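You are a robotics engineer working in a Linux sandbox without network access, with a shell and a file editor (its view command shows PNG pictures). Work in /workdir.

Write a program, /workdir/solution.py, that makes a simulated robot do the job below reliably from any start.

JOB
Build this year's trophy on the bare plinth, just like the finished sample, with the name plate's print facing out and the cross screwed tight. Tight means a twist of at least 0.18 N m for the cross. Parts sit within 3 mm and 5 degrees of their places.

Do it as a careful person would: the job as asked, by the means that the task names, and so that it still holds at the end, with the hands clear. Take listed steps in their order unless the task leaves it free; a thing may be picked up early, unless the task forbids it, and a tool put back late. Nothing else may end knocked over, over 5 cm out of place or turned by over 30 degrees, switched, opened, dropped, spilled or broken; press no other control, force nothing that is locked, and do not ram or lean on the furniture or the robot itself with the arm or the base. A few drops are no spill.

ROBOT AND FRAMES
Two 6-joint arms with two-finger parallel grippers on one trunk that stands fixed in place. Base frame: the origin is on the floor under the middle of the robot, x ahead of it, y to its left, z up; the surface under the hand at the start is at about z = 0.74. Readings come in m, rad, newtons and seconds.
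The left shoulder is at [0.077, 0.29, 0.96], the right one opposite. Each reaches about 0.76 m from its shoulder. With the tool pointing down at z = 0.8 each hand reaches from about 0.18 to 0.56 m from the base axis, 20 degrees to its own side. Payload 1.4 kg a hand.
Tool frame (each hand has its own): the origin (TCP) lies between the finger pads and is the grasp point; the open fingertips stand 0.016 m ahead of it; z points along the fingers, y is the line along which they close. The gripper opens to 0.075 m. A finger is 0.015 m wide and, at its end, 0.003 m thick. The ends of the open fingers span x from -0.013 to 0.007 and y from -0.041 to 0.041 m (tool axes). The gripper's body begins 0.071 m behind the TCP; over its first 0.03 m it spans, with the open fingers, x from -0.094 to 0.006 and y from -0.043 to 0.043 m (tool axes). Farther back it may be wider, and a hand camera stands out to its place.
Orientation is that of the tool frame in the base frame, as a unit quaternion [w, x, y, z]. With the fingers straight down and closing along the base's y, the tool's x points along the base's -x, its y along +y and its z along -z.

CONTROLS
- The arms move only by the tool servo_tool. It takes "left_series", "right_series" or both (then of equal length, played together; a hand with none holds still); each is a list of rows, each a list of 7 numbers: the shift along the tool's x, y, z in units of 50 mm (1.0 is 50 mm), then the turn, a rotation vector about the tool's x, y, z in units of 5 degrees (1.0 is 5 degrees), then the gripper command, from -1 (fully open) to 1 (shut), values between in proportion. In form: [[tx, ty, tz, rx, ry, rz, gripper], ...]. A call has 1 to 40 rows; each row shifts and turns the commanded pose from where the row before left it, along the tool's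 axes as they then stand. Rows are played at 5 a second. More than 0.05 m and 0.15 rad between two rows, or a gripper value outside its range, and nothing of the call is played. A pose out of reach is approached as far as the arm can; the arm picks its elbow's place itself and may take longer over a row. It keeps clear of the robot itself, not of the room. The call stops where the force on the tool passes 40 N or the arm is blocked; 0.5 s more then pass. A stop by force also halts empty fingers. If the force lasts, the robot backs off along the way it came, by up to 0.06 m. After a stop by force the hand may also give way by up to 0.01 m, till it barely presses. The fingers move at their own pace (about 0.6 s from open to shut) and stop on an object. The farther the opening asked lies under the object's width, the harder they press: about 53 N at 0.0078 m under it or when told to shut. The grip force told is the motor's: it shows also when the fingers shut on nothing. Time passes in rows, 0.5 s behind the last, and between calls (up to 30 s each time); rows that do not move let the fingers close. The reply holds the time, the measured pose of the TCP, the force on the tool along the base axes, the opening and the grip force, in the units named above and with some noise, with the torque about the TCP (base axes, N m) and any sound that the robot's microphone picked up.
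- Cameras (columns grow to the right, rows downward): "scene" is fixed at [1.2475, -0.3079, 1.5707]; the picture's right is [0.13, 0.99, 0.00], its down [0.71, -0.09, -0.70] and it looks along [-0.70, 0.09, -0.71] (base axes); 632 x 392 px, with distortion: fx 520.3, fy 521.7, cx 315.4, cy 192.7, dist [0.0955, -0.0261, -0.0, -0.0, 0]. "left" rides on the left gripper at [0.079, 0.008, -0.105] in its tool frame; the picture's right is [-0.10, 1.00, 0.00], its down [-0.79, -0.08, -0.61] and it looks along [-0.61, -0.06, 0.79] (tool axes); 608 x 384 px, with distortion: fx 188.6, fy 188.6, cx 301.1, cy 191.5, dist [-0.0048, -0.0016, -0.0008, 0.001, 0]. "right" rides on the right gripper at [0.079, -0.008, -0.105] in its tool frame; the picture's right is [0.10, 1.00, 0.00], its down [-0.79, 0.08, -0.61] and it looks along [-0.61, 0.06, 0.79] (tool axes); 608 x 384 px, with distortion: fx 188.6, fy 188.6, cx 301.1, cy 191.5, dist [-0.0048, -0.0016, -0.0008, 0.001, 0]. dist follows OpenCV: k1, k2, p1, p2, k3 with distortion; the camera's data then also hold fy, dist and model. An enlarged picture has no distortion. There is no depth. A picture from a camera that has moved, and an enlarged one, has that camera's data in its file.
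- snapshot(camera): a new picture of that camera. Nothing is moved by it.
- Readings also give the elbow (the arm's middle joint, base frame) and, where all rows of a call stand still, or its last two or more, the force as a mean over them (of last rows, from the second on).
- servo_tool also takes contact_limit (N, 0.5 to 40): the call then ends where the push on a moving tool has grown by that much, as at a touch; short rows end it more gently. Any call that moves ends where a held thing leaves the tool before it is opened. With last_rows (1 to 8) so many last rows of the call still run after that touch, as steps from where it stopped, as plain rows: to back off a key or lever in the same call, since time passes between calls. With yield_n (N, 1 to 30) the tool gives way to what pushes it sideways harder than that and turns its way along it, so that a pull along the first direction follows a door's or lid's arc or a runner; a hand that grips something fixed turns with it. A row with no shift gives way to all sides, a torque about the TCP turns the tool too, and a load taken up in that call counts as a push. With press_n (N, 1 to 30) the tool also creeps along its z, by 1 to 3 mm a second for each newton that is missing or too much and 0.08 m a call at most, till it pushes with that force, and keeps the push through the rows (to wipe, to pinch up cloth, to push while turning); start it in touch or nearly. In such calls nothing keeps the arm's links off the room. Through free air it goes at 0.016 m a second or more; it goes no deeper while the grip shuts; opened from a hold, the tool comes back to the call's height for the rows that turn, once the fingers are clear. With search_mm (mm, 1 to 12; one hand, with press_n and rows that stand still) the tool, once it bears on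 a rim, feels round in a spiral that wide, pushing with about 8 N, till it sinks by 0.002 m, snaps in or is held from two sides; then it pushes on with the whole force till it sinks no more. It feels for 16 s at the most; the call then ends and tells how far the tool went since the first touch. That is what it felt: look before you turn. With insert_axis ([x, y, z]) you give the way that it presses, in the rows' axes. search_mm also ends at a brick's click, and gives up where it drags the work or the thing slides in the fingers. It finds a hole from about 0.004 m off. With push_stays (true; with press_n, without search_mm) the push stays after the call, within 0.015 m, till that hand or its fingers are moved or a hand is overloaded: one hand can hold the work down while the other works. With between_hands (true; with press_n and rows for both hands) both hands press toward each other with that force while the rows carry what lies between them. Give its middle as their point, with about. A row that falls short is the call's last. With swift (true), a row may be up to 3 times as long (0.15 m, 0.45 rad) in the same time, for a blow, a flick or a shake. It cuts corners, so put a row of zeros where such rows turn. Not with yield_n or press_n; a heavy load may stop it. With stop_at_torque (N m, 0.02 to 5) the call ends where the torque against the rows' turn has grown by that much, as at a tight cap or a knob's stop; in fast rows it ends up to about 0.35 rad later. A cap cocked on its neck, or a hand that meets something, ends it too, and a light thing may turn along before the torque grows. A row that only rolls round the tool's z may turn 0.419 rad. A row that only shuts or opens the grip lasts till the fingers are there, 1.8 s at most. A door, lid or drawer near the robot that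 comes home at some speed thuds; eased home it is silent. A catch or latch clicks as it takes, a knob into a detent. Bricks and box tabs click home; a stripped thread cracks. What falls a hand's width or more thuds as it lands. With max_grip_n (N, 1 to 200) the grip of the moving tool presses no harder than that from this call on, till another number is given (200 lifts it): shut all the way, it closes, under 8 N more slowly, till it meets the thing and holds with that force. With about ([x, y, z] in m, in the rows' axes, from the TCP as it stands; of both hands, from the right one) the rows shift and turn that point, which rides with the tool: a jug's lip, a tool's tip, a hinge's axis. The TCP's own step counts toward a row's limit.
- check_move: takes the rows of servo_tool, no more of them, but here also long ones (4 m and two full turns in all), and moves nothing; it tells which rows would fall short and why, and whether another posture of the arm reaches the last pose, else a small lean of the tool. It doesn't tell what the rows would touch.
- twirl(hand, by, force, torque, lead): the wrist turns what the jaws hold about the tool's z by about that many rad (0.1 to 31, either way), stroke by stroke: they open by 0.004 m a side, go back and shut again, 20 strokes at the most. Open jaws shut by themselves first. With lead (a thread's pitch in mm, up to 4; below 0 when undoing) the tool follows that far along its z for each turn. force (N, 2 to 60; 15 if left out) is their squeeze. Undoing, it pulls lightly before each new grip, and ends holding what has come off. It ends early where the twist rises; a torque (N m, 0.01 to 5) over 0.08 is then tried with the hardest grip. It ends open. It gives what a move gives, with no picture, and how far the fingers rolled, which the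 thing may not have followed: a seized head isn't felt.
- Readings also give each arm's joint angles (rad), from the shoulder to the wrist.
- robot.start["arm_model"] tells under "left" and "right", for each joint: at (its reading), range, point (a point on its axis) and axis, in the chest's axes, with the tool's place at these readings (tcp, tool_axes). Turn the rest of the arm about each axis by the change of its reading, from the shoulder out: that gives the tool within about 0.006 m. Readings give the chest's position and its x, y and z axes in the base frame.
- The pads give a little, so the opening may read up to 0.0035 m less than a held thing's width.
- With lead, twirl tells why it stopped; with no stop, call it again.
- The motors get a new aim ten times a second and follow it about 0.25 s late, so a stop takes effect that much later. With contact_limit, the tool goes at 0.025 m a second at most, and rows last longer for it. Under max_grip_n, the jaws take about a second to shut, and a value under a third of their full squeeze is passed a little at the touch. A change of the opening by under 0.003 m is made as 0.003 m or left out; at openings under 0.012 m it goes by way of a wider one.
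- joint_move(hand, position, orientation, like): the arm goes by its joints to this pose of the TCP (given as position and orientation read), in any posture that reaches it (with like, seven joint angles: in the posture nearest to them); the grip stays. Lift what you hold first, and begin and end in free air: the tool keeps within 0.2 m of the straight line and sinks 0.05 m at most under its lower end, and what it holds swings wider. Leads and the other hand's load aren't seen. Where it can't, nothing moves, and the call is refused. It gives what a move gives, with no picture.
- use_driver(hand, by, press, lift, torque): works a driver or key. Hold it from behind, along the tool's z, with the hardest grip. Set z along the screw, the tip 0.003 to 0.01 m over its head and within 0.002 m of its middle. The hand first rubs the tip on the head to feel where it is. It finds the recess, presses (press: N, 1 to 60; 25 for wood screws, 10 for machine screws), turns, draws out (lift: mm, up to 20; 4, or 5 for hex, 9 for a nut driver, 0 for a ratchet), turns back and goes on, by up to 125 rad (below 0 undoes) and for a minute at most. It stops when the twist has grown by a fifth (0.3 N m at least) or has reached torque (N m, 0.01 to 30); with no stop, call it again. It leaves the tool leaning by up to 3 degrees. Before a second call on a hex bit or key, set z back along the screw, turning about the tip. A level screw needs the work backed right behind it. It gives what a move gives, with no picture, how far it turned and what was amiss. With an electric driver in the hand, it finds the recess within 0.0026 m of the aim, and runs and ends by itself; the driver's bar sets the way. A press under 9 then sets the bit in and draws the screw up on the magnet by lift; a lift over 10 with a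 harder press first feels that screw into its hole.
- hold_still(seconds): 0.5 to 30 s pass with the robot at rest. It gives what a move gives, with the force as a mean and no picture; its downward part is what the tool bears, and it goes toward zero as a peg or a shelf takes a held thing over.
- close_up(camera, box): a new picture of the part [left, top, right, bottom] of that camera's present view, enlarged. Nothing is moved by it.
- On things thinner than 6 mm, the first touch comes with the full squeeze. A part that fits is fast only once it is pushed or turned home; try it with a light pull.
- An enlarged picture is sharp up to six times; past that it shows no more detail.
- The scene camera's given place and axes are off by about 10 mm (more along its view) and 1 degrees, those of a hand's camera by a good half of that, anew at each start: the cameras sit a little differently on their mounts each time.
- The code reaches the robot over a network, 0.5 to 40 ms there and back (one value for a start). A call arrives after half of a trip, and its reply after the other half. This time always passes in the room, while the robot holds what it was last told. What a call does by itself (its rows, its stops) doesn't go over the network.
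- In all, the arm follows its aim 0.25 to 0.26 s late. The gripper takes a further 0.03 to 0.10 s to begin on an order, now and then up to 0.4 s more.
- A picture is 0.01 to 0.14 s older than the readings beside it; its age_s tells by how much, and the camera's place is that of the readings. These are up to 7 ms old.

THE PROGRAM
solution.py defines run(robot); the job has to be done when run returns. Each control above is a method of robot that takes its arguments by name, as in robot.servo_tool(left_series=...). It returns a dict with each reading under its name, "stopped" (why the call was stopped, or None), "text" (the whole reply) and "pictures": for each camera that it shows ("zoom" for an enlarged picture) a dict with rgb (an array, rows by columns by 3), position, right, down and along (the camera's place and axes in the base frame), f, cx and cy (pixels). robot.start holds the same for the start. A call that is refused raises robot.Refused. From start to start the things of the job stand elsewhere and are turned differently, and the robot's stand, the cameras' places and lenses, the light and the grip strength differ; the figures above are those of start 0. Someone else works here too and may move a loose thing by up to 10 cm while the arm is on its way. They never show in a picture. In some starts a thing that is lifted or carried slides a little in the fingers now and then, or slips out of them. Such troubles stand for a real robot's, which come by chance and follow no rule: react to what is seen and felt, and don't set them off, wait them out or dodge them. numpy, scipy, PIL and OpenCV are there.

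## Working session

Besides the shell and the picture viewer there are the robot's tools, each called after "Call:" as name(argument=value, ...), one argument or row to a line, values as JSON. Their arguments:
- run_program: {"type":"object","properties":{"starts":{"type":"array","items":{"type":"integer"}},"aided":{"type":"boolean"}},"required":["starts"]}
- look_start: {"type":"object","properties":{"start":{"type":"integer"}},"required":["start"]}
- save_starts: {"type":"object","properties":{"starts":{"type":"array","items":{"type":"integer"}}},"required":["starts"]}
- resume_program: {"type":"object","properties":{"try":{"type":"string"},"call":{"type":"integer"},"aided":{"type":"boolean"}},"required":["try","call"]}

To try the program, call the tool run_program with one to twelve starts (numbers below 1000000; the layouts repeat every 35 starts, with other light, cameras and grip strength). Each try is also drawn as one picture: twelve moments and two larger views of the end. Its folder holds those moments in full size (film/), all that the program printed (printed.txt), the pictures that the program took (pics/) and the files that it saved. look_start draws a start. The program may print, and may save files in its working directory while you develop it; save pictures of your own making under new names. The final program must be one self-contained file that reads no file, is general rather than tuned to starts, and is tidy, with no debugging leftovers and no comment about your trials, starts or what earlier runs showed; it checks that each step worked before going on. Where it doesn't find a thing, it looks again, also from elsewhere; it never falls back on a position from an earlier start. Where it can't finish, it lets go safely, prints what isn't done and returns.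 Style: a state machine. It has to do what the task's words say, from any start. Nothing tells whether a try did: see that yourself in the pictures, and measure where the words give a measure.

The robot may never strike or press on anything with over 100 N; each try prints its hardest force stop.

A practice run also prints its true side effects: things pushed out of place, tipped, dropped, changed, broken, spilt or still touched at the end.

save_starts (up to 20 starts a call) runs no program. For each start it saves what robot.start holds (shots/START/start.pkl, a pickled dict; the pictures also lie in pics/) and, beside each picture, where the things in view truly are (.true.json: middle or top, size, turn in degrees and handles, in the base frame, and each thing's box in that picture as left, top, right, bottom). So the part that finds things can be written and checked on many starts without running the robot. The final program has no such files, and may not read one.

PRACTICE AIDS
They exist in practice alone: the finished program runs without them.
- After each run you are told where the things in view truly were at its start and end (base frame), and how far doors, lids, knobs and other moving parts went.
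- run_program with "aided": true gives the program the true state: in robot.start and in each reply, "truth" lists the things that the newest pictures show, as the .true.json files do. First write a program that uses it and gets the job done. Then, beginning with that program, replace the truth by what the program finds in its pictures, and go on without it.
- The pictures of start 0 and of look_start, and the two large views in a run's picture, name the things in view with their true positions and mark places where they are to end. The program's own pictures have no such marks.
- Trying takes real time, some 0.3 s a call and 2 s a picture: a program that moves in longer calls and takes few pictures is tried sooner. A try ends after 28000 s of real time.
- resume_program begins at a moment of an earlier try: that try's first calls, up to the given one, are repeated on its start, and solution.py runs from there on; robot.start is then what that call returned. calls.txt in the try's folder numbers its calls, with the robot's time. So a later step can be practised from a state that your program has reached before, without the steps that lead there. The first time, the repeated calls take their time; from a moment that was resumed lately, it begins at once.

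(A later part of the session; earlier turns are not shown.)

```bash
cd /workdir && cat dev/f_find.py dev/g_plan.py
```

```text
# ---------------------------------------------------------------- finding things in pictures

def twist(frame):
    return np.r_[frame[:3, 3], turn_vector(frame[:3, :3])]


def nudged(frame, change):
    return frame @ pose(turn(change[3:]), change[:3])


def fit_fingers(view, opening, mount):
    """The tool's pose in its camera's frame."""
    pieces = fingers(opening)
    roots = [apply(inverse(mount), block((-90, 15), (-80, 80), (-22, -60)))]
    _, frame = sighted(view, [(pieces[:6], "dark")], inverse(mount), 0.15)
    swing = frame @ mount
    guess = pose(inverse(mount)[:3, :3], frame[:3, 3])
    return Fit([(view, pieces[:6], "dark", [apply(swing, root) for root in roots])], guess, [0.01] * 6)


def fit_plinth(view, frame, shift, tilt, covers=(), built=()):
    """The plinth's pose in the camera's frame, from a guess that may be off by a shift and a tilt."""
    spread = [shift] * 3 + [tilt] * 3
    reach = shift / np.linalg.norm(frame[:3, 3])
    things = [apply(goal_on_plinth(name), SHAPES[name].points) for name in built]
    _, frame = sighted(view, [(PLINTH_BLOCK, "dark"), (SLOT_RIM, "brass")], frame, 2 * (reach + tilt))
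    if shift > 0.004:
        hidden = list(covers) + [apply(frame, piece) for piece in things]
        frame = Fit([(view, PLINTH_BLOCK, "dark", hidden), (view, SLOT_RIM, "brass", hidden)],
                    frame, spread, (30, 15, 8)).frame
    covers = list(covers) + [apply(frame, piece) for piece in things]
    hidden = covers + [apply(frame, ROD[0])]
    features = [(view, PLINTH_FACE, None, hidden), (view, SLOT_RIM, "brass", hidden)]
    frame = Fit(features, frame, spread, (10, 5, -3)).frame
    return Fit(features + [(view, SLOT, None, hidden), (view, ROD + ROD_TIP, None, covers)], frame, spread, (-4, -3, -2))


def share(view, material, pieces, frame):
    """How much of a shape's silhouette shows a material."""
    mask = silhouette(view, pieces, frame)
    return float(view.maps[material][mask].mean()) if mask.any() else 0.0


def dark_blocks(view, table):
    """Places of the dark patches on the table that are about as large as a plinth, nearest first."""
    places = []
    for blob in blobs(grown(grown(view.maps["dark"] > 0.5, -1), 1), 150):
        place = view.on_plane(centroid(blob), table + 0.02)
        size = silhouette(view, PLINTH_BLOCK, inverse(view.camera) @ pose(None, place + 0.01 * UP)).sum()
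        if 0.3 * size < blob.sum() < 2.8 * size and view.maps["table"][grown(blob, 4) & ~grown(blob, 2)].mean() > 0.5:
            places.append(place)
    return sorted(places, key=np.linalg.norm)


def first_plinth_fit(view, place):
    """Fits a plinth that is turned any way; None unless it fits well and its rod is bare."""
    guesses = [inverse(view.camera) @ pose(turn([0, 0, yaw]), place + 0.01 * UP) @ pose(None, (0.008, 0, 0))
               for yaw in np.arange(0, 360, 15) * DEG]
    ranked = sorted((sighted(view, [(PLINTH_BLOCK, "dark"), (SLOT_RIM, "brass")], guess, 0.1) for guess in guesses),
                    key=lambda found: -found[0])
    fit = max((fit_plinth(view, frame, 0.015, 0.04) for _, frame in ranked[:3]), key=lambda fit: fit.support)
    bare = share(view, "white", lathe([(26, 0), (26, 12)]), fit.frame) < 0.5
    return fit if fit.support > 0.7 and bare else None


class Calibration:
    """Fits both arms' joint offsets and camera mounts, and the plinth's pose, to sightings of the plinth."""

    def __init__(self, arms, table):
        self.arms, self.table = arms, table
        self.hands, self.sightings = {}, []
        self.values = np.zeros(28)
        self.plinth = None

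    @staticmethod
    def whitener(fit, shift, tilt):
        return np.linalg.inv(np.linalg.cholesky(fit.covariance + np.diag([shift ** 2] * 3 + [tilt ** 2] * 3)))

    def add_fingers(self, arm, fit):
        self.hands[arm] = fit.frame, self.whitener(fit, 0.0001, 0.002)
        arm.mount = inverse(fit.frame)

    def add_plinth(self, arm, fit):
        if self.plinth is None:
            seen = arm.camera @ fit.frame
            self.values[24:] = *seen[:2, 3], self.table + PLINTH_HEIGHT, bearing(seen[:3, 0])
        self.sightings.append((arm, arm.links.copy(), inverse(fit.frame), self.whitener(fit, 0.0004, 0.003)))
        self.values = least_squares(self.misses, self.values, loss="soft_l1", x_scale=0.01).x
        for each, (offsets, change) in zip(self.arms, self.values[:24].reshape(2, 2, 6)):
            each.offsets, each.mount = offsets, inverse(nudged(self.hands[each][0], change))
        self.plinth = standing(*self.values[24:])

    def misses(self, values):
        rows, models = [], {}
        for arm, (offsets, change) in zip(self.arms, values[:24].reshape(2, 2, 6)):
            frame, whitener = self.hands[arm]
            models[arm] = offsets, frame, nudged(frame, change)
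            rows += [offsets / [0.02, 0.02, 0.02, 0.04, 0.04, 0.04], whitener @ change]
        plinth = standing(*values[24:])
        for arm, links, unseen, whitener in self.sightings:
            offsets, _, hand = models[arm]
            rows.append(whitener @ twist(unseen @ hand @ inverse(arm.linkage.forward(links + offsets)) @ plinth))
        return np.concatenate(rows + [[(values[26] - self.table - PLINTH_HEIGHT) / 0.005]])

    def agreeing(self, arm):
        """How many of an arm's sightings the fitted model explains."""
        sizes = np.linalg.norm(self.misses(self.values)[24:-1].reshape(-1, 6), axis=1)
        return sum(size < 6 and sighting[0] is arm for size, sighting in zip(sizes, self.sightings))


def fit_thing(view, shape, guess, shift, tilt, covers=()):
    """A thing's pose in the camera's frame, from a guess that may be off by a shift and a tilt."""
    spread = [shift] * 3 + [*np.broadcast_to(tilt, 3)]
    middle = apply(guess, shape.middle)
    _, swung = sighted(view, [(shape.pieces, shape.material)], guess, 1.5 * shift / np.linalg.norm(middle))
    found = shifted(guess, apply(swung, shape.middle) - middle)
    outer = [(view, shape.pieces, shape.material, covers)]
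    features = outer + [(view, [detail], None, covers) for detail in shape.details
                        if -unit(middle) @ guess[:3, 2] > 0.15]
    starts = [guess, found, Fit(outer, found, spread, (16, 8)).frame]
    return max((Fit(features, start, spread, (-7, -5, -3, -2)) for start in starts), key=lambda fit: fit.support)


def fit_rod(view, frame, lowest, reach, covers=()):
    """Moves a guess of the plinth's pose sideways until the bare part of its rod meets two straight edges."""
    step, axis, tip = 0.1 * MM, frame[:3, 2], apply(frame, ROD_LENGTH * UP)
    side = unit(np.cross(axis, tip))
    depths = np.arange(3 * MM, ROD_LENGTH - lowest, 0.25 * MM)
    middles = view.project(tip - depths[:, None] * axis)
    visible = view.contains(middles, 3)
    for cover in covers:
        visible &= ~within(hull_of(view, cover), middles)
    depths = depths[visible]
    if len(depths) < 8:
        raise Trouble("the rod is hidden")
    width, count = round(2 * ROD_RADIUS / step), int((reach + ROD_RADIUS) / step) + 8
    best = (-1.0, None)
    for slant in np.arange(-0.03, 0.0301, max(0.002, 0.2 * MM / np.ptp(depths))):
        offsets = np.arange(-count, count + 1) * step + slant * (depths[:, None] - depths.mean())
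        at = view.project(tip - depths[:, None, None] * axis + offsets[..., None] * side).astype(np.float32)
        strip = cv2.blur(cv2.remap(view.rgb, at[..., 0], at[..., 1], cv2.INTER_LINEAR, None, cv2.BORDER_REPLICATE), (1, 21))
        steep = np.linalg.norm(strip[:, 2:] - strip[:, :-2], axis=2)
        edges = cv2.dilate(ramp(steep - cv2.blur(steep, (15, 1)), 0.5, 5), np.ones((1, 3)))
        scores = np.sqrt(edges[:, width:] * edges[:, :-width]).mean(0)
        if scores.max() > best[0]:
            best = scores.max(), slant, (np.argmax(scores) + 1 + width / 2 - count) * step
    score, slant, offset = best
    pivot, lean = tip - depths.mean() * axis, turn(slant * np.cross(side, axis))
    guess = pose(lean, pivot - lean @ pivot + offset * side) @ frame
    bare = np.vstack([circle(ROD_RADIUS, ROD_LENGTH - depth) for depth in depths[[0, -1]]])
    fit = Fit([(view, [bare], None, covers)], guess, [0.003] * 3 + [0.01] * 3, (-3, -2))
    fit.score = score
    return fit


def fit_tip(view, frame, reach, covers=()):
    """Moves a guess of the plinth's pose until the top of its full stack, and then the rod's tip, meet their edges."""
    neck, crown = ([apply(goal_on_plinth(name), piece) for piece in STACK[name].pieces] for name in ("neck", "crown"))
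    middle = apply(frame, neck[0].mean(0))
    _, swung = sighted(view, [(neck, "brass")], frame, 1.5 * reach / np.linalg.norm(middle))
    frame = shifted(frame, apply(swung, neck[0].mean(0)) - middle)
    stack = Fit([(view, neck + crown, None, covers)], frame, [0.003] * 3 + [0.004] * 3, (-9, -7, -5, -4))
    covers = list(covers) + [apply(stack.frame, piece * [0.85, 0.85, 1] - 0.0015 * UP) for piece in crown[-2:]]
    tip = Fit([(view, ROD_TIP, None, covers)], stack.frame, [0.0008] * 3 + [0.0005] * 3, (-5, -4, -3, -2))
    note('tip',stack.support,tip.support,twist(inverse(stack.frame)@tip.frame)/MM)
    return tip if tip.support > 0.6 else stack

# ---------------------------------------------------------------- the table, and ways to take things

TABLE = 0.74
TALLEST = 0.25              # nothing on the table stands higher than this
PLINTH_POINTS = block((-73, -8, 57), (-60, 0, 60), (0,))
STACK_HEIGHTS = dict(zip(STACK, np.cumsum([0.0] + [part.height for part in STACK.values()])))
PAD_POINT = np.array([3.5, 0, 12.5]) * MM       # where the pads meet a thing, in the tool's frame
APPROACH = 0.045            # the hand comes straight down from this far above a grasp
SLOT_DEPTH = 9 * MM
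CROSS_SEAT = 164 * MM       # height of the screwed-on cross above the plinth


def footprint(points):
    """The least upright box around some points."""
    (x, y), (length, width), degrees = cv2.minAreaRect(np.float32(points[:, :2]) * 1000)
    return prism(x * MM, y * MM, points[:, 2].max(), length * MM, width * MM, degrees * DEG)


def goal_on_plinth(name):
    if name == "name plate":
        return pose(None, (SLOT_X, 0, -SLOT_DEPTH))
    return pose(None, (0, 0, CROSS_SEAT if name == "cross" else STACK_HEIGHTS[name]))


class Bench:
    """What is known of the table and the things on it."""

    def __init__(self):
        self.table = TABLE
        self.ends = -0.62, 0.52         # beyond these values of y there may be anything
        self.plinth = self.sample = None
        self.loose = {}                 # poses of the things that lie on the table
        self.built = []                 # names of the things that are in place on the plinth
        self.clutter = []

    def room(self):
        return [prism(0.5, 0, self.table, 1.4, 3.0), prism(0.5, self.ends[0] - 0.5, 2.0, 2.0, 1.0),
                prism(0.5, self.ends[1] + 0.5, 2.0, 2.0, 1.0)]

    def unknown(self):
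        """The obstacles while it is not known what stands where."""
        return self.room() + [prism(0.8, 0, self.table + TALLEST, 0.9, 3.0), prism(0.5, 0, self.table + 0.06, 1.0, 3.0)]

    def frames(self):
        return dict(self.loose, **{name: self.plinth @ goal_on_plinth(name) for name in self.built})

    def covers(self, camera, name, place):
        """The other things that stand between a camera and a place, in the camera's frame."""
        solids = [apply(frame, SHAPES[other].points) for other, frame in self.frames().items()
                  if other != name and (other in self.loose or name not in STACK)]
        if name not in self.built:
            solids.append(apply(self.plinth, PLINTH_BLOCK[0]))
        solids = [apply(inverse(camera), points) for points in solids]
        return [points for points in solids if points[:, 2].min() > 0.005
                and np.linalg.norm(points.mean(0)) < np.linalg.norm(place - camera[:3, 3])]

    def things(self, without=()):
        found = list(self.clutter)
        for name, frame in self.frames().items():
            if name not in without:
                points = apply(frame, SHAPES[name].points)
                upright = name != "name plate" and name != "holder" and abs(frame[2, 2]) > 0.95
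                found.append(prism(*frame[:2, 3], points[:, 2].max(), radius=SHAPES[name].radius) if upright
                             else footprint(points))
        found.append(footprint(apply(self.plinth, PLINTH_POINTS)))
        if "rod" not in without:
            found.append(prism(*apply(self.plinth, ROD_LENGTH * UP), radius=ROD_RADIUS))
        if self.sample is not None:
            found += [footprint(apply(self.sample, PLINTH_POINTS + 0.026 * UP)),
                      prism(*apply(self.sample, 0.205 * UP), radius=0.026)]
        return found

    def obstacles(self, without=()):
        return self.room() + self.things(without)


def pinching(point, floor, heading, lean):
    """The tool's pose with its pads over a point and its lowest corner at a height."""
    axes = leaning(heading, lean)
    position = point - axes @ PAD_POINT
    position[2] = floor - (axes @ FINGER_CORNER)[2]
    return pose(axes, position)


def heading_of(tool):
    return wrap(bearing(tool[:3, 1]) - np.pi / 2)


def lean_of(tool):
    return float(np.arctan2(-tool[2, 0], -tool[2, 2]))


def grasp_choices(name, frame, outward):
    """Tool poses that take a resting thing, the opening that they need, and what each choice costs."""
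    place, leans = frame[:3, 3], np.arange(-12, 58, 3) * DEG
    if name == "name plate":
        choices = [(pinching(place, place[2] + 15 * MM, bearing(frame[:3, 0]), lean), abs(lean - 42 * DEG) * 4)
                   for lean in leans[leans > 0]]
        return choices, WIDEST
    if name == "cross":
        middle = apply(frame, 26 * MM * UP)
        return [(pinching(middle, middle[2] - 4.5 * MM, bearing(frame[:3, 2]) + way, lean), abs(lean + 6 * DEG) * 4)
                for lean in leans for way in (0, np.pi)], 0.048
    part = STACK[name]
    choices = [(pinching(place, place[2] + part.pinch, outward + aside, lean), abs(lean - 44 * DEG) * 6 + abs(aside))
               for lean in leans[leans > 0] for aside in np.arange(-75, 76, 15) * DEG]
    return choices, min(WIDEST, part.width + 0.016)


def carrying(frame, hold, heading):
    """The tool's pose that holds a thing at a pose, turned about the thing's upright to give a heading."""
    swing = heading - heading_of(frame @ inverse(hold))
    return pose(turn(swing * UP) @ frame[:3, :3], frame[:3, 3]) @ inverse(hold)


def outward_of(arm, frame):
    return bearing(frame[:3, 3] - arm.linkage.base)


def workable(arm, tools, lifts, slack=0.07):
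    """For each tool pose: does the arm reach it at all these heights above it?"""
    lifted = np.stack([shifted(np.array(tools), lift * UP) for lift in lifts], 1)
    return arm.linkage.slack(arm.posture(lifted)).min(1) > slack


def deliverable(arm, bench, name, holds):
    """For each way of holding a thing: can the arm bring it to its place on the plinth?"""
    goal = bench.plinth @ goal_on_plinth(name)
    if name == "name plate":
        tools = np.array([goal @ inverse(hold) for hold in holds])
        return np.array([lean_of(tool) > 38 * DEG for tool in tools]) & workable(arm, tools, (0, 0.05))
    tip = bench.plinth @ pose(None, ROD_LENGTH * UP)
    tools = [carrying(tip, hold, outward_of(arm, tip)) for hold in holds]
    steep = np.array([lean_of(tool) > (60 if name == "cross" else 33) * DEG for tool in tools])
    return steep & workable(arm, tools, (0.04, 0, -0.01) if name == "cross" else (0.04, 0, -0.05))


class Grasp:
    def __init__(self, arm, tool, frame, opening, cost, direct):
        self.arm, self.hold, self.opening, self.cost, self.direct = arm, inverse(tool) @ frame, opening, cost, direct


def plan_grasps(arms, bench, name, frame):
    """The ways to take a thing, the best first. Those that lead straight to its place come before all others."""
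    grasps, things = [], bench.things([name]) + bench.room()[1:]
    for arm in arms:
        choices, opening = grasp_choices(name, frame, outward_of(arm, frame))
        tools, costs = (np.array(column) for column in zip(*choices))
        keep = workable(arm, tools, (0, APPROACH))
        if not keep.any():
            continue
        tools, costs = tools[keep], costs[keep]
        postures = arm.posture(tools)
        gaps = arm.clearance(postures, things, opening, alone=True)
        above_table = arm.clearance(postures, bench.room()[:1], opening, alone=True)
        marks = apply(frame, SHAPES[name].middle + 0.5 * (SHAPES[name].corners - SHAPES[name].middle))
        hidden = sum(~arm.sees(arm.posture(shifted(tools, lift * UP)), marks, things, opening, alone=True) * weight
                     for lift, weight in ((APPROACH, 4), (0.004, 2)))
        direct = deliverable(arm, bench, name, [inverse(tool) @ frame for tool in tools])
        reach = np.linalg.norm(frame[:2, 3] - arm.linkage.base[:2])
        costs = costs + np.maximum(0.02 - gaps, 0) * 250 + hidden + 3 * reach + 20 * ~direct
        grasps += [Grasp(arm, tool, frame, opening, cost, straight)
                   for tool, cost, straight, gap, above in zip(tools, costs, direct, gaps, above_table)
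                   if gap > 0.003 and above > 0.0005]
    return sorted(grasps, key=lambda grasp: grasp.cost)
```

```bash
cd /workdir && cat dev/h_sight.py dev/i_job.py dev/x_dev.py dev/x_truth.py dev/e10.py
```

```text
# ---------------------------------------------------------------- looking about

class Lookout:
    """Finds out where the hands and the things truly are."""

    def __init__(self, arms, bench):
        self.arms, self.bench = arms, bench
        self.random = np.random.default_rng(1)

    def rest_posture(self, arm, variant=0):
        sign = np.sign(arm.linkage.base[1])
        heading, lean, x, y = ((-0.15, 0.35, 0.26, 0.31), (-0.5, 0.45, 0.29, 0.22), (0.1, 0.15, 0.25, 0.27))[variant % 3]
        return arm.posture(pose(leaning(sign * heading, lean), (x, sign * y, self.bench.table + 0.32)))

    def rest(self, arm, obstacles):
        if np.abs(arm.joints - self.rest_posture(arm)).max() > 0.1:
            arm.go(self.rest_posture(arm), obstacles)

    def viewpoints(self, arm, points, obstacles, low, high, count=1500, opaque=()):
        """Random postures with the TCP between two corners that are clear of the obstacles and show the points."""
        places = self.random.uniform(low, high, (count, 3))
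        towards = points.mean(0) - places
        headings = np.arctan2(towards[:, 1], towards[:, 0]) + self.random.uniform(-0.8, 0.8, count)
        tools = np.array([pose(leaning(heading, lean), place)
                          for place, heading, lean in zip(places, headings, self.random.uniform(0, 1.1, count))])
        postures = arm.posture(tools)
        postures = postures[arm.linkage.slack(postures) > 0.12]
        postures = postures[arm.sees(postures, points, opaque, alone=True)] if len(postures) else postures
        return postures[arm.clearance(postures, obstacles) > 0.03] if len(postures) else postures

    def measure_hand(self, arm, calibration):
        for variant in range(3):
            arm.go(self.rest_posture(arm, variant), self.bench.unknown())
            view = arm.look(apply(arm.tool, block((7,), (-45, 45), (16, -20))))
            fit = fit_fingers(view, arm.opening, arm.mount)
            note('fingers',fit.support,fit.error,twist(inverse(arm.mount)@inverse(fit.frame))/MM)
            if fit.support > 0.8:
                return calibration.add_fingers(arm, fit)
        raise Trouble("the %s fingers were not found in their camera's picture" % arm.side)

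    def find_plinth(self, calibration):
        for variant in (1, 2, 0):
            for arm in self.arms:
                arm.go(self.rest_posture(arm, variant), self.bench.unknown())
                wide = arm.look(apply(arm.camera, block((-900, 900), (-900, 900), (100,))))
                for place in dark_blocks(wide, self.bench.table)[:3]:
                    fit = first_plinth_fit(arm.look(place + PLINTH_POINTS, 1.8), place)
                    note('first',place,fit and fit.support)
                    if fit:
                        return calibration.add_plinth(arm, fit)
        raise Trouble("the bare plinth was not found")

    def calibrate(self):
        """Looks at the plinth from many postures to learn how each arm's readings are off."""
        bench, obstacles = self.bench, self.bench.unknown()
        for arm in self.arms:
            self.rest(arm, obstacles)
        calibration = Calibration(self.arms, bench.table)
        for arm in self.arms:
            self.measure_hand(arm, calibration)
        self.find_plinth(calibration)
        for arm in self.arms:
            self.rest(arm.other, obstacles)
            used = [arm.joints]
            near, far = np.sort(np.sign(arm.linkage.base[1]) * np.array([-0.1, 0.4]))
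            postures = self.viewpoints(arm, apply(calibration.plinth, PLINTH_POINTS), obstacles,
                                       (0.2, near, bench.table + 0.2), (0.55, far, bench.table + 0.38), 3000)
            for _ in range(14):
                if calibration.agreeing(arm) >= 7:
                    break
                apart = np.linalg.norm(postures[:, None] - used, axis=2).min(1)
                used.append(postures[np.argsort(apart)[int(len(apart) * (0.5 if len(used) < 2 else 0.95))]])
                arm.go(used[-1], obstacles)
                doubt = 1 / (1 + calibration.agreeing(arm))
                view = arm.look(apply(calibration.plinth, PLINTH_POINTS), 1.25 + 0.7 * doubt)
                fit = fit_plinth(view, inverse(arm.camera) @ calibration.plinth, 0.015 * doubt, 0.04 * doubt)
                note(arm.side,fit.support,twist(inverse(calibration.plinth)@arm.camera@fit.frame)/MM)
                if fit.support > 0.7:
                    calibration.add_plinth(arm, fit)
            else:
                raise Trouble("the sightings of the plinth disagree")
        bench.plinth = calibration.plinth
        bench.table = bench.plinth[2, 3] - PLINTH_HEIGHT
        note('cal',calibration.values/MM,np.linalg.norm(calibration.misses(calibration.values)[24:-1].reshape(-1, 6), axis=1))

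    def measure(self, arm, name, frame, shift, tilt=0.01, border=1.5):
        """A thing's pose as this arm now sees it, or None if it is not near the given pose."""
        shape = SHAPES[name]
        view = arm.look(apply(frame, shape.corners + np.sign(shape.corners - shape.middle) * shift), border)
        fit = fit_thing(view, shape, inverse(arm.camera) @ frame, shift, tilt, 
                        arm.finger_covers() + self.bench.covers(arm.camera, name, frame[:3, 3]))
        note('measure',name,fit.support,twist(inverse(frame)@arm.camera@fit.frame)/MM,fit=(shape.pieces,fit.frame))
        return arm.camera @ fit.frame if fit.support > 0.6 else None

    def watch_rod(self, watcher, carrier, postures):
        """Puts the watcher where it sees the rod from the carrier's side. Returns the plinth's pose in its camera."""
        bench = self.bench
        tip = apply(bench.plinth, ROD_LENGTH * UP)
        points = np.vstack([apply(bench.plinth, PLINTH_POINTS), tip - 0.02 * UP, tip + circle(0.025, 0.02, 6)])
        choices = self.viewpoints(watcher, points, bench.obstacles(), tip + [-0.25, -0.3, -0.02], tip + [0.1, 0.3, 0.15], 8000)
        choices = choices[(watcher.apart(choices, carrier, postures) > 0.035) & watcher.sees(choices, points[:-6])]
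        if not len(choices):
            raise Trouble("the %s arm finds no place to watch the rod from" % watcher.side)
        sights = tip - (watcher.linkage.forward(choices) @ watcher.mount)[:, :3, 3]
        lengths, heading = np.linalg.norm(sights, axis=1), heading_of(carrier.linkage.forward(postures[0]))
        costs = (np.abs(np.abs(wrap(np.arctan2(sights[:, 1], sights[:, 0]) - heading)) - np.pi / 2) * 3
                 + np.abs(np.arcsin(-sights[:, 2] / lengths) - 20 * DEG) * 3 + lengths * 8)
        note('watch',len(choices),costs.min(),sights[np.argmin(costs)],heading/DEG)
        watcher.go(choices[np.argmin(costs)], bench.obstacles())
        return self.measure_plinth(watcher)

    def measure_plinth(self, arm):
        bench = self.bench
        view = arm.look(apply(bench.plinth, PLINTH_POINTS), 1.3)
        fit = fit_plinth(view, inverse(arm.camera) @ bench.plinth, 0.006, 0.015, arm.finger_covers(), bench.built)
        note('plinth',fit.support,twist(inverse(bench.plinth)@arm.camera@fit.frame)/MM,fit=(PLINTH_FACE,fit.frame))
        if fit.support < 0.6:
            raise Trouble("the plinth is not where it was")
        return fit.frame

# ---------------------------------------------------------------- the job

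CARRYING_GRIP = 30          # newtons


class Job:
    def __init__(self, robot):
        self.arms = [Arm(robot, side) for side in ("left", "right")]
        self.arms[0].other, self.arms[1].other = self.arms[::-1]
        self.bench = Bench()
        self.lookout = Lookout(self.arms, self.bench)
        self.name = self.arm = self.hold = None       # the thing in hand, that hand, and the thing's pose in it

    def pick(self):
        bench, name = self.bench, self.name
        frame = bench.loose[name]
        grasp = plan_grasps(self.arms, bench, name, frame)[0]
        arm = self.arm = grasp.arm
        self.lookout.rest(arm.other, bench.obstacles())
        arm.set_opening(grasp.opening)
        note('pick',name,arm.side,lean_of(frame@inverse(grasp.hold))/DEG,heading_of(frame@inverse(grasp.hold))/DEG,grasp.cost)
        arm.go(arm.posture(shifted(frame @ inverse(grasp.hold), APPROACH * UP)), bench.obstacles())
        for shift, lift in ((0.012, 0.004), (0.003, 0.0)):
            seen = self.lookout.measure(arm, name, frame, shift, 0.01 if name in STACK else 0.03)
            if seen is None and lift:
                raise Trouble("the %s is not where it was" % name)
            seen = frame if seen is None else seen
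            frame = shifted(frame, seen[:3, 3] - frame[:3, 3]) if name in STACK else seen
            goal = shifted(frame @ inverse(grasp.hold), lift * UP)
            if lift:
                arm.glide([shifted(goal, 0.03 * UP), goal])
            else:
                note('settle',arm.settle(goal, (0.0012, 0.0012, 0.0007), PAD_POINT),(goal[:3,3]-arm.tool[:3,3])/MM)
        arm.set_opening(0, max_grip_n=CARRYING_GRIP)
        self.hold = inverse(arm.tool) @ frame
        self.hold[1, 3] -= apply(self.hold, SHAPES[name].middle)[1]
        note('closed',arm.opening/MM,arm.reply[arm.side+'_finger_force'])
        del bench.loose[name]
        arm.glide([shifted(arm.tool, APPROACH * UP)])
        self.check_hold(0.003)

    def check_hold(self, shift):
        arm, shape = self.arm, SHAPES[self.name]
        seen = self.lookout.measure(arm, self.name, arm.tool @ self.hold, shift, 0.04, 1.1)
        if seen is None:
            raise Trouble("the %s is not in the hand" % self.name)
        self.hold = inverse(arm.tool) @ seen
        arm.load = np.c_[apply(self.hold, shape.middle)[None], np.linalg.norm(shape.points - shape.middle, axis=1).max()]

    def sight(self, seen_plinth):
        """Where the rod's tip and the held part are, as the carrying arm reckons places, from both cameras."""
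        arm, watcher, shape, bench = self.arm, self.arm.other, SHAPES[self.name], self.bench
        part = arm.tool @ self.hold
        lowest = STACK_HEIGHTS.get(self.name, STACK_HEIGHTS['crown'])
        region = np.vstack([apply(part, shape.corners), apply(bench.plinth, [[0, 0, max(lowest, 0.12)]])])
        planes = []
        for looker in (arm, watcher):
            view, into = looker.look(region, 1.3), inverse(looker.camera)
            covers = [apply(into @ arm.tool, piece) for piece in fingers(arm.opening)] + looker.finger_covers()
            fit = fit_thing(view, shape, into @ part, 0.002 if looker is arm else 0.006, 0.03, covers)
            covers += [apply(fit.frame, shape.points)]
            plinth, doubt = (seen_plinth, 0.003) if looker is watcher else (into @ bench.plinth, 0.008)
            if self.name in STACK:
                rod = fit_rod(view, plinth, lowest, doubt, covers)
            else:
                rod = fit_tip(view, plinth, doubt, covers)
            normal = unit(np.cross(rod.frame[:3, 2], rod.frame[:3, 3]))
            note(looker.side,fit.support,twist(inverse(into@part)@fit.frame)/MM,'rod',rod.support,normal@fit.frame[:3,3]/MM,normal@fit.frame[:3,2]/DEG,fit=(shape.pieces,fit.frame),fit2=(ROD if self.name in STACK else ROD_TIP,rod.frame))
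            if fit.support < 0.5 or rod.support < 0.35:
                raise Trouble("the %s or the rod was not found in the %s picture" % (self.name, looker.side))
            planes.append(np.r_[looker.camera[:3, :3] @ normal, normal @ fit.frame[:3, 3], normal @ fit.frame[:3, 2]])
            if looker is arm:
                part = looker.camera @ fit.frame
                self.hold = inverse(arm.tool) @ part
        planes = np.array(planes)
        offset, tilt = np.linalg.solve(planes[:, :2], planes[:, 3:]).T
        ray, camera = inverse(seen_plinth)[:3, :3] @ fit.frame[:3, 3], inverse(seen_plinth)[:3, 3]
        height = camera[2] + ray[2] * ((offset - camera[:2]) @ ray[:2]) / (ray[:2] @ ray[:2]) - ROD_LENGTH
        note('sight',offset/MM,height/MM,'tilt',tilt/DEG)
        return pose(turn([tilt[1], -tilt[0], 0]) @ part[:3, :3], part[:3, 3] - np.r_[offset, height]), np.r_[offset, height]

    def align(self, aside):
        arm, bench, name = self.arm, self.bench, self.name
        tip = bench.plinth @ pose(None, ROD_LENGTH * UP)
        tool = carrying(tip, self.hold, outward_of(arm, tip) + aside)
        postures = arm.posture(np.array([shifted(tool, lift * UP) for lift in (0.02, 0.06, -0.04, -0.1)]))
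        arm.go(arm.posture(shifted(tool, 0.04 * UP)), bench.obstacles())
        seen_plinth = self.lookout.watch_rod(arm.other, arm, postures[arm.linkage.slack(postures) > 0])
        arm.glide([shifted(tool, 0.012 * UP)])
        for attempt in range(6):
            tip, offset = self.sight(seen_plinth)
            entry = arm.posture(tip @ inverse(self.hold))
            drop = -arm.linkage.jacobian(entry, tip[:3, 3])[2, 1]
            shoulder = np.eye(6)[1] / drop
            hover = arm.linkage.forward(entry - 0.004 * shoulder)
            miss = apply(hover, self.hold[:3, 3]) - apply(arm.tool, self.hold[:3, 3])
            note('miss',miss/MM)
            if np.hypot(*miss[:2]) < 0.0006 and abs(miss[2]) < 0.003:
                break
            note('settle',arm.settle(hover, (0.0004, 0.0004, 0.0015), self.hold[:3, 3]))
        return seen_plinth, offset, shoulder

    def thread(self):
        arm, bench, name = self.arm, self.bench, self.name
        seen_plinth, offset, shoulder = self.align(0.0)
        before = arm.tool @ self.hold
        arm.move(arm.joints + (offset[2] + 0.008) * shoulder, 0.003)
        note('entered',((arm.tool@self.hold)[:3,3]-before[:3,3])/MM,arm.force)
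        tip, offset = self.sight(seen_plinth)
        if offset[2] > -0.003:
            raise Trouble("the %s did not go on the rod" % name)
        depths = np.arange(offset[2], STACK_HEIGHTS[name] - ROD_LENGTH, -0.002)
        tools = np.array([shifted(tip, depth * UP) for depth in depths]) @ inverse(self.hold)
        postures = arm.posture(tools)
        arm.load = None
        free = (arm.linkage.slack(postures) > 0.03) & (arm.clearance(postures, bench.obstacles(STACK)) > 0.002)
        count = int(np.argmin(np.r_[free, False]))
        note('lower to',depths[count-1]/MM,'of',depths[-1]/MM)
        note(arm.move(postures[:count], 0.006),(tools[count-1][:3,3]-arm.tool[:3,3])/MM,arm.force)
        arm.set_opening(arm.opening + 0.012)
        arm.glide([shifted(arm.tool, -0.05 * level(heading_of(arm.tool)) + 0.01 * UP)])
        bench.built.append(name)
        self.lookout.measure(arm.other, name, arm.other.camera @ seen_plinth @ goal_on_plinth(name), 0.003)

import pickle,os,time,traceback
np.set_printoptions(precision=2,suppress=True,linewidth=200)
DEV=dict(calls=0,shots=[],t0=time.time())
class Counted:
    def __init__(s,r): s.r=r;s.start=r.start;s.Refused=r.Refused
    def __getattr__(s,n):
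        def f(**k):
            DEV['calls']+=1;x=getattr(s.r,n)(**k)
            if x.get('stopped') or 'sound' in x['text'].lower(): print('   !',DEV['calls'],x.get('stopped'),[l for l in x['text'].split('\n') if 'sound' in l.lower()])
            for t in x.get('truth',()): DEV.setdefault('T',{})[t['name']]=t
            return x
        return f
    def __reduce__(s): return (int,())
def note(*a,shot=None,**k):
    if shot:
        A,p=shot;DEV['shots'].append(dict(pic={k:v for k,v in p.items() if k!='rgb'},jpg=cv2.imencode('.png',p['rgb'])[1],side=A.side,links=A.links,camera=A.camera,mount=A.mount,w=A.opening,call=DEV['calls'],colour=A.table_colour,fits=[],notes=[]));return
    text=' '.join('%.2f'%x if isinstance(x,float) else str(x) for x in a)
    if k and DEV['shots']: DEV['shots'][-1]['fits']+=list(k.values());DEV['shots'][-1]['notes'].append(text)
    if a: print('%d[%d]'%(DEV['calls'],len(DEV['shots'])-1),text,flush=True)
def checkpoint(J,label):
    for A in J.arms: A.reply={k:v for k,v in A.reply.items() if k!='pictures'}
    pickle.dump((J.__dict__ and flat(J),DEV['calls'],DEV.get('T')),open('ck_%04d_%s.pkl'%(DEV['calls'],label.replace(' ','_')),'wb'))
class Pk(pickle.Pickler):
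    def persistent_id(s,o): return o.__name__ if isinstance(o,type) and globals().get(o.__name__) is o and o.__module__==__name__ else None
class Up(pickle.Unpickler):
    def persistent_load(s,n): return globals()[n]
def flat(J):
    import io;b=io.BytesIO();Pk(b).dump(J);return b.getvalue()
def restore(path,robot):
    import io;b,DEV['calls'],DEV['T']=pickle.load(open(path,'rb'));J=Up(io.BytesIO(b)).load()
    for A in J.arms: A.robot=robot
    return J
def run(robot):
    robot=Counted(robot);DEV['T']={t['name']:t for t in robot.start.get('truth',())}
    try: main(robot)
    except Exception: traceback.print_exc()
    pickle.dump(DEV['shots'],open('shots.pkl','wb'));print('real time %.0f'%(time.time()-DEV['t0']))

def true_frame(n,t,table=.74):
    x,y,z=t['centre'];yaw=t['yaw']*DEG
    if n=='cross': return standing(x,y,z+table-.74,yaw)@pose(turn([t['tilt']*DEG,0,0]))@pose(None,(0,0,-.02))
    if n=='name plate': return standing(x,y,table+.003,yaw+np.pi/2)
    if n=='holder': return standing(x,y,table,yaw+np.pi/2)
    if n in('bare plinth','finished trophy'): return standing(x,y,table+.03,yaw+np.pi/2)@pose(None,(.008,0,0))
    return standing(x,y,table)
def fill(B,T,plinth=False):
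    P=true_frame('bare plinth',T['bare plinth'])
    if plinth: B.plinth=P
    d=B.plinth[:3,3]-P[:3,3]
    for n,t in T.items():
        if n in SHAPES and n not in B.built: B.loose[n]=shifted(true_frame(n,t),d)
    if 'holder' not in B.loose and 'name plate' in T: B.loose['holder']=shifted(true_frame('holder',T['name plate']),d)
    B.sample=true_frame('finished trophy',T['finished trophy']) if 'finished trophy' in T else shifted(P,(.3,.08,0))
    B.ends=P[1,3]-.66,P[1,3]+.6
    B.clutter=[prism(P[0,3]+.225,P[1,3]+.29,.785,.04,.08),prism(P[0,3]+.37,P[1,3]-.49,.93,radius=.06)]
def main(robot):
    steps=[(k,n) for n in STACK for k in('pick','thread')]+[('pick','cross')]
    if RESUME:
        J=restore(RESUME,robot);label=RESUME.split('/')[-1][8:-4].replace('_',' ');steps=steps[[k+' '+n for k,n in steps].index(label):]
    else:
        J=Job(robot);J.lookout.calibrate();B=J.bench
        for A in J.arms: J.lookout.rest(A,B.unknown());robot.snapshot(camera=A.side)
        fill(B,DEV['T'])
    for k,n in steps:
        J.name=n;checkpoint(J,k+' '+n);getattr(J,k)()
    checkpoint(J,'align cross')
    J.aligned=J.align(.5)
    checkpoint(J,'start cross')
```

```bash
cd /workdir && cat dev/e11.py dev/e13.py dev/e15.py dev/e16.py dev/t28.py dev/util.py lay.py sh.py
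```

```text
def tr(robot,A,n='cross'):
    r=robot.snapshot(camera='scene');T={t['name']:t for t in r['truth']}
    for k in(n,'bare plinth'):
        t=T.get(k);print('   truth',k,t and (t['centre'],t['yaw'],t['tilt'],t['foot_top_z']))
def main(robot):
    J=restore(RESUME,robot);A=J.arm;B=J.bench
    tip=B.plinth@pose(None,ROD_LENGTH*UP);hs=np.arange(-90,91,10)*DEG
    Q=A.posture(np.array([carrying(tip,J.hold,outward_of(A,tip)+h) for h in hs]))
    print(A.linkage.slack(Q),A.clearance(Q,B.obstacles(['rod','crown']),alone=True))
    seen,offset,shoulder=J.align(.5);J.aligned=seen,offset,shoulder
    checkpoint(J,'start cross')
    before=A.tool@J.hold
    A.move(A.joints+(offset[2]+0.007)*shoulder,0.003)
    note('entered',((A.tool@J.hold)[:3,3]-before[:3,3])/MM,A.force)
    tip,offset=J.sight(seen);tr(robot,A)
    J.lookout.rest(A.other,B.obstacles())
    J.tip=tip;J.offset=offset
    checkpoint(J,'stroke cross')
    h0=heading_of(A.tool)
    for k in range(1,6):
        tools=np.array([carrying(shifted(tip,(offset[2]-.002-.002*a/360)*UP),J.hold,h0-a*DEG) for a in np.linspace(k*20-18,k*20,10)])
        A.move(A.posture(tools),.006)
        note('turn',(heading_of(A.tool)-h0)/DEG,((A.tool@J.hold)[:3,3]-tip[:3,3])/MM,A.force,A.reply[A.side+'_ft_torque']);tr(robot,A)
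        A.other.look(apply(tip,CROSS.corners)-[0,0,.01],1.2)
    print(A.reply['text'])
    checkpoint(J,'stroked cross')
def tr(robot,A,n='cross'):
    r=robot.snapshot(camera='scene');T={t['name']:t for t in r['truth']}
    print('      truth',[(t['centre'][2],t['yaw']) for t in (T.get(n),T.get('bare plinth')) if t],T.get('crown',{}).get('yaw'))
    return T
def main(robot):
    J=restore(RESUME,robot);A=J.arm;B=J.bench;cross=J.cross
    out=outward_of(A,cross)
    def grip(c,h,lift=0): return pinching(c[:3,3],c[2,3]+.033+lift,h,55*DEG)
    def look(h): return J.lookout.measure(A,'cross',cross,.003,(.01,.01,.1))
    A.glide([shifted(A.tool,.015*UP)],free=True)
    for k in range(11,19):
        hs=out+55*DEG-(out+55*DEG-bearing(cross[:3,0]))%(np.pi/2);he=out-45*DEG
        A.move(A.posture(np.array([grip(cross,h,.004) for h in np.linspace(heading_of(A.tool),hs,20)])),.02,free=True)
        seen=look(hs);cross=shifted(cross,seen[:3,3]-cross[:3,3])
        note('settle',A.settle(grip(cross,hs),(.001,.001,.0007),PAD_POINT))
        A.set_opening(0,max_grip_n=200);note('closed',A.opening/MM,A.reply[A.side+'_finger_force'],A.force,A.reply[A.side+'_ft_torque'])
        hold=inverse(A.tool)@cross;h0=heading_of(A.tool);marks=np.linspace(h0,he,2 if k<14 else 10)
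        for a,b in zip(marks,marks[1:]):
            A.move(A.posture(np.array([carrying(shifted(cross,-.00125*(h0-h)/2/np.pi*UP),hold,h) for h in np.linspace(a,b,25)[1:]])),.006)
            note('turn',k,(heading_of(A.tool)-h0)/DEG,(b-h0)/DEG,((A.tool@hold)[:3,3]-cross[:3,3])/MM,A.force,A.reply[A.side+'_ft_torque'],A.opening/MM);T=tr(robot,A)
            if abs(T['bare plinth']['yaw']+90)>12: break
        cross=A.tool@hold;cross=standing(*cross[:3,3],bearing(cross[:3,0]))
        A.set_opening(.026);look(he);tr(robot,A)
        J.cross=cross;checkpoint(J,'stroke %d'%k)
        if abs(T['bare plinth']['yaw']+90)>12: break
def tr(robot,A,n='cross'):
    r=robot.snapshot(camera='scene');T={t['name']:t for t in r['truth']}
    print('      truth',[(t['centre'][2],t['yaw']) for t in (T.get(n),T.get('bare plinth')) if t],T.get('crown',{}).get('yaw'))
    return T
def hold_down(J,robot):
    A=J.arm;H=A.other;B=J.bench;side=np.sign(H.linkage.base[1])
    point=apply(B.plinth,(-.008,side*.046,0));best=[]
    sweep=A.posture(np.array([pinching(J.cross[:3,3],J.cross[2,3]+.033,outward_of(A,J.cross)+h*DEG,55*DEG) for h in(-45,0,50)]))
    for lean in np.arange(20,60,5)*DEG:
        for h in np.arange(-60,61,10)*DEG:
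            t=pinching(point,point[2],outward_of(H,B.plinth)+h,lean)
            if workable(H,[t],(0,.04))[0]:
                q=H.posture(shifted(t,.012*UP))[None];g=min(H.clearance(q,B.obstacles(),0,alone=True)[0]+.01,H.apart(q,A,sweep,0)[0]-.02,.02)
                best.append((-g*100+abs(lean-.6)+abs(h)*.5,g,lean/DEG,h/DEG,t))
    best.sort(key=lambda b:b[0]);note(*best[0][:4]);t=best[0][4]
    H.set_opening(0.0)
    H.go(H.posture(shifted(t,.04*UP)),B.obstacles())
    seen=H.camera@J.lookout.measure_plinth(H);t=shifted(t,seen[:3,3]-B.plinth[:3,3])
    H.glide([shifted(t,.003*UP)])
    H.move(H.posture(shifted(t,-.002*UP))[None],.004)
    K=np.array([80,80,80,10,10,10.]);a0=H.links+SAG;p0=H.tool[:3,3]
    for f in (6,14,22):
        Jc=H.linkage.jacobian(H.joints,apply(H.tool,FINGER_CORNER))[:3]
        H.play(np.linspace(H.aim,a0+Jc.T@(-f*UP)/K,4)[1:]);H.play([H.aim]*2)
        tau=H.linkage.jacobian(H.joints).T@np.r_[H.force,H.reply[H.side+'_ft_torque']]
        note('press',f,(H.tool[:3,3]-t[:3,3])/MM,H.force)
def jt(A): return 'tau',A.linkage.jacobian(A.joints).T@np.r_[A.force,A.reply[A.side+'_ft_torque']],'dq',(A.motors-A.aim+SAG)/MM
def main(robot):
    J=restore(RESUME,robot);A=J.arm;B=J.bench;cross=J.cross
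    out=outward_of(A,cross)
    def look(h): return J.lookout.measure(A,'cross',cross,.003,(.01,.01,.1))
    hs=out+55*DEG-(out+55*DEG-bearing(cross[:3,0]))%(np.pi/2);he=out-45*DEG
    def grip(c,h,lift=0): return pinching(c[:3,3],c[2,3]+.033+lift,h,55*DEG)
    A.move(A.posture(np.array([grip(cross,h,.004) for h in np.linspace(heading_of(A.tool),hs,20)])),.02,free=True)
    hold_down(J,robot)
    seen=look(hs);cross=shifted(cross,seen[:3,3]-cross[:3,3])
    note('settle',A.settle(grip(cross,hs),(.001,.001,.0007),PAD_POINT))
    A.set_opening(0,max_grip_n=200);note('closed',A.opening/MM,A.force,A.reply[A.side+'_ft_torque'])
    hold=inverse(A.tool)@cross;h0=heading_of(A.tool);marks=np.linspace(h0,h0-30*DEG,2)
    for a,b in zip(marks,marks[1:]):
        old=A.play
        def play(*a,**k): r=old(*a,**k);note('  play',A.reply[A.side+'_ft_torque'],*jt(A));return r
        A.play=play
        A.move(A.posture(np.array([carrying(cross,hold,h) for h in np.linspace(a,b,6)[1:]])),.006);del A.play
        A.read(robot.hold_still(seconds=1));note('  still',A.reply[A.side+'_ft_torque'],*jt(A))
        note('turn',(heading_of(A.tool)-h0)/DEG,(b-h0)/DEG,((A.tool@hold)[:3,3]-cross[:3,3])/MM,A.force,A.reply[A.side+'_ft_torque'],A.opening/MM,A.reply[A.other.side+'_contact_force']);T=tr(robot,A)
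        if abs(T['bare plinth']['yaw']+90)>12: break
    A.set_opening(.045);cross=cross@pose(turn(-20*DEG*UP));seen=look(0);cross=standing(*seen[:3,3],bearing(seen[:3,0]));h=heading_of(A.tool);h=h+wrap(4*(bearing(cross[:3,0])-h))/4
    note('grip kind',wrap(2*(bearing(cross[:3,0])-h))/2/DEG)
    deep=pinching(cross[:3,3]+.003*level(h),cross[2,3]+.014,h,55*DEG)
    A.glide([shifted(deep,.02*UP),deep]);note(A.settle(deep,(.001,.001,.001),PAD_POINT))
    A.set_opening(0,max_grip_n=200);note('closed',A.opening/MM,A.force,A.reply[A.side+'_ft_torque']);tr(robot,A)
    hold=inverse(A.tool)@cross;h0=heading_of(A.tool)
    K=np.array([80,80,80,10,10,10.]);a0=A.aim.copy();Jc=A.linkage.jacobian(A.joints,cross[:3,3])
    for j in (3,4,5):
      for d in (.04,.08,-.04,-.08,0):
        A.play([a0+d*np.eye(6)[j]]*3);note('joint',j,d,*jt(A))
def tr(robot,n='name plate'):
    r=robot.snapshot(camera='scene');T={t['name']:t for t in r['truth']}
    print('      truth',[(t['centre'],t['yaw'],t['tilt']) for t in (T.get(n),T.get('bare plinth'),T.get('plate holder')) if t])
    return T
def main(robot):
    J=restore(RESUME,robot);B=J.bench
    J.name='name plate';B.loose.pop('plate holder',None);print(B.loose.keys());tr(robot)
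    J.pick();tr(robot);A=J.arm
    checkpoint(J,'plate')
    goal=lambda P,lift: shifted(P@goal_on_plinth('name plate'),(SLOT_DEPTH+lift)*UP)@inverse(J.hold)
    P=B.plinth
    note('clear',A.clearance(A.posture(np.array([goal(P,l) for l in(.04,.02,0)])),B.obstacles()))
    A.go(A.posture(goal(P,.035)),B.obstacles());A.load=None
    def see(P,shift):
        view=A.look(np.vstack([apply(P,PLINTH_POINTS),apply(A.tool@J.hold,PLATE.corners)]),1.1);into=inverse(A.camera)
        fit=fit_thing(view,PLATE,into@A.tool@J.hold,.002,.02,A.finger_covers())
        pf=fit_plinth(view,into@P,shift,.015,A.finger_covers()+[apply(fit.frame,PLATE.points)],B.built)
        note('see',fit.support,twist(inverse(into@A.tool@J.hold)@fit.frame)/MM,pf.support,twist(inverse(into@P)@pf.frame)/MM,'rel',twist(inverse(pf.frame@pose(None,(SLOT_X,0,0)))@fit.frame)/MM,fit=(PLATE.pieces,fit.frame),f2=(PLINTH_FACE,pf.frame),f3=(SLOT_RIM,pf.frame),f4=(SLOT,pf.frame))
        assert pf.support>.5
        return A.camera@pf.frame,inverse(A.tool)@A.camera@fit.frame
    P,J.hold=see(P,.008)
    A.glide([goal(P,.008)]);P,_=see(P,.003)
    for dx,dy in((0,0),(1.5,0),(-1.5,0),(0,2),(2.8,0),(0,0)):
        t=shifted(goal(P,.002),(dx*MM,dy*MM,0))
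        A.glide([t]);note('settle',A.settle(t,(.0003,.0003,.0007),J.hold[:3,3]));see(P,.002)
        A.glide([shifted(t,-.008*UP)],.002)
        note('down',dx,dy,twist(inverse(P@pose(None,(SLOT_X,0,0)))@A.tool@J.hold)/MM,A.force);tr(robot);see(P,.002)
        if (dx,dy)!=(0,0) or not hasattr(J,'x'): A.glide([goal(P,.006)]);_,J.hold=see(P,.002)
        J.x=1
    A.glide([shifted(t,-.014*UP)],.002);note('down',twist(inverse(P@pose(None,(SLOT_X,0,0)))@A.tool@J.hold)/MM,A.force);tr(robot)
    A.set_opening(WIDEST);tr(robot);A.glide([shifted(A.tool,.03*UP-.02*level(heading_of(A.tool)))]);tr(robot)
    J.lookout.measure(A,'name plate',P@goal_on_plinth('name plate'),.003,.05)
from util import *
import lay
def note(*a,**k): pass
load(globals(),'a_geo','b_shapes','c_view','d_body','e_arm','f_find','g_plan','x_truth')
class R: pass
for s in range(35):
    T=lay.truth(s)
    if 'bare plinth' not in T: continue
    r=R();r.start=lay.start(s);arms=[Arm(r,x) for x in('left','right')];B=Bench();fill(B,T,True);out=[]
    t0=time.time()
    for n in ['name plate',*STACK,'cross']:
        g=plan_grasps(arms,B,n,B.loose[n])
        if not g: out.append(n[:7]+':NONE')
        else:
            t=B.loose[n]@inverse(g[0].hold);out.append('%s%s%.0f'%('' if g[0].direct else '*',g[0].arm.side[0],lean_of(t)/DEG)+('(%.0f)'%(g[0].cost%20) if g[0].cost%20>4 else ''))
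        del B.loose[n];B.built.append(n)
    print(s,' '.join(out),'%.1fs'%(time.time()-t0))
import sys,pickle,time,glob; sys.path[:0]=['/workdir','/workdir/dev']
def load(g,*fs):
    for f in fs: exec(compile(open(f'/workdir/dev/{f}.py').read(),f,'exec'),g)
import numpy as np, cv2
np.set_printoptions(precision=4,suppress=True,linewidth=200)
def tile(ims,n,out='v/a.png'):
    ims=list(ims);H=max(i.shape[0] for i in ims);W=max(i.shape[1] for i in ims)
    ims=[cv2.copyMakeBorder(i,0,H-i.shape[0],0,W-i.shape[1],0) for i in ims]
    while len(ims)%n: ims.append(ims[0]*0)
    cv2.imwrite(out,np.vstack([np.hstack(ims[i:i+n]) for i in range(0,len(ims),n)]))
def crop(rgb,u,size=380,label='',flip=True,pad=10,centre=None,r=None):
    c=(u.min(0)+u.max(0))/2 if centre is None else np.array(centre); r=r or np.abs(u-c).max()+pad; s=size/2/r*(-1 if flip else 1)
    im=cv2.warpAffine(np.ascontiguousarray(rgb[:,:,::-1]).astype(np.uint8),np.array([[s,0,size/2-s*c[0]],[0,s,size/2-s*c[1]]]),(size,size),flags=cv2.INTER_CUBIC)
    for a in size/2+s*(u-c): cv2.circle(im,(int(a[0]*8),int(a[1]*8)),5,(0,255,0),-1,cv2.LINE_AA,3)
    cv2.putText(im,label,(4,14),0,.45,(0,255,255));return im
import json,pickle,sys,numpy as np
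def truth(s):
    th={}
    for c in ['scene','left','right']:
        for t in json.load(open(f'shots/{s}/pics/000_{c}.true.json'))['things']: th[t['name']]=t
    return th
def start(s): return pickle.load(open(f'shots/{s}/start.pkl','rb'))
if __name__=='__main__':
  for s in range(35):
    th=truth(s); d=start(s); p=d['pictures']['scene']
    g=lambda n:(th[n]['centre'][:2],th[n]['yaw']) if n in th else None
    P=[t for n,t in th.items() if n not in('bare plinth','finished trophy','sample sign','plate holder')]
    far=max(min(np.hypot(t['centre'][0]-.06,t['centre'][1]-y) for y in(.3,-.3)) for t in P)
    near=min(min(np.hypot(t['centre'][0]-.06,t['centre'][1]-y) for y in(.3,-.3)) for t in P)
    md=min(np.hypot(a['centre'][0]-b['centre'][0],a['centre'][1]-b['centre'][1]) for a in P for b in P if a is not b)
    print(s,len(P),'pl',g('bare plinth'),'np',g('name plate'),'cr',g('cross'),th['cross']['tilt'],'tr',g('finished trophy'),'far %.2f near %.2f md %.3f'%(far,near,md),'tilts',{t['tilt'] for t in P},'z',th['round foot']['foot_top_z'][0],np.round(p['position'],1),p['f'])
import sys;sys.path[:0]=['/workdir/dev']
from util import *
load(globals(),'a_geo','b_shapes','c_view')
# sh.py run idx... : overlay of stored fits
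r=sorted(glob.glob('runs/%s*'%sys.argv[1]))[-1] if '/' not in sys.argv[1] else sys.argv[1]
S=pickle.load(open(r+'/shots.pkl','rb'));ims=[]
import os;sc=float(os.environ.get('S',.8))
idx=[j for a in sys.argv[2:] for j in (range(int(a.split(':')[0]),int(a.split(':')[1])+1) if ':' in a else [int(a)])]
for i in idx:
    s=S[i];rgb=cv2.imdecode(s['jpg'],1);v=View(dict(s['pic'],rgb=rgb));im=np.ascontiguousarray(rgb[:,:,::-1])
    for k,(pcs,G) in enumerate(s['fits']):
        for u in v.project(apply(G,outline(v,pcs,G,spacing=6)[0])): cv2.circle(im,(int(u[0]*8),int(u[1]*8)),7,[(0,255,0),(255,255,0),(255,0,255)][k%3],-1,cv2.LINE_AA,3)
    im=cv2.resize(im[::-1,::-1],None,fx=sc,fy=sc,interpolation=cv2.INTER_AREA);cv2.putText(im,'%d %s %s'%(i,s['side'],(s['notes'] or [''])[0][:30]),(4,14),0,.45,(0,255,255));ims.append(im)
tile(ims,int(os.environ.get('N',4)))
```

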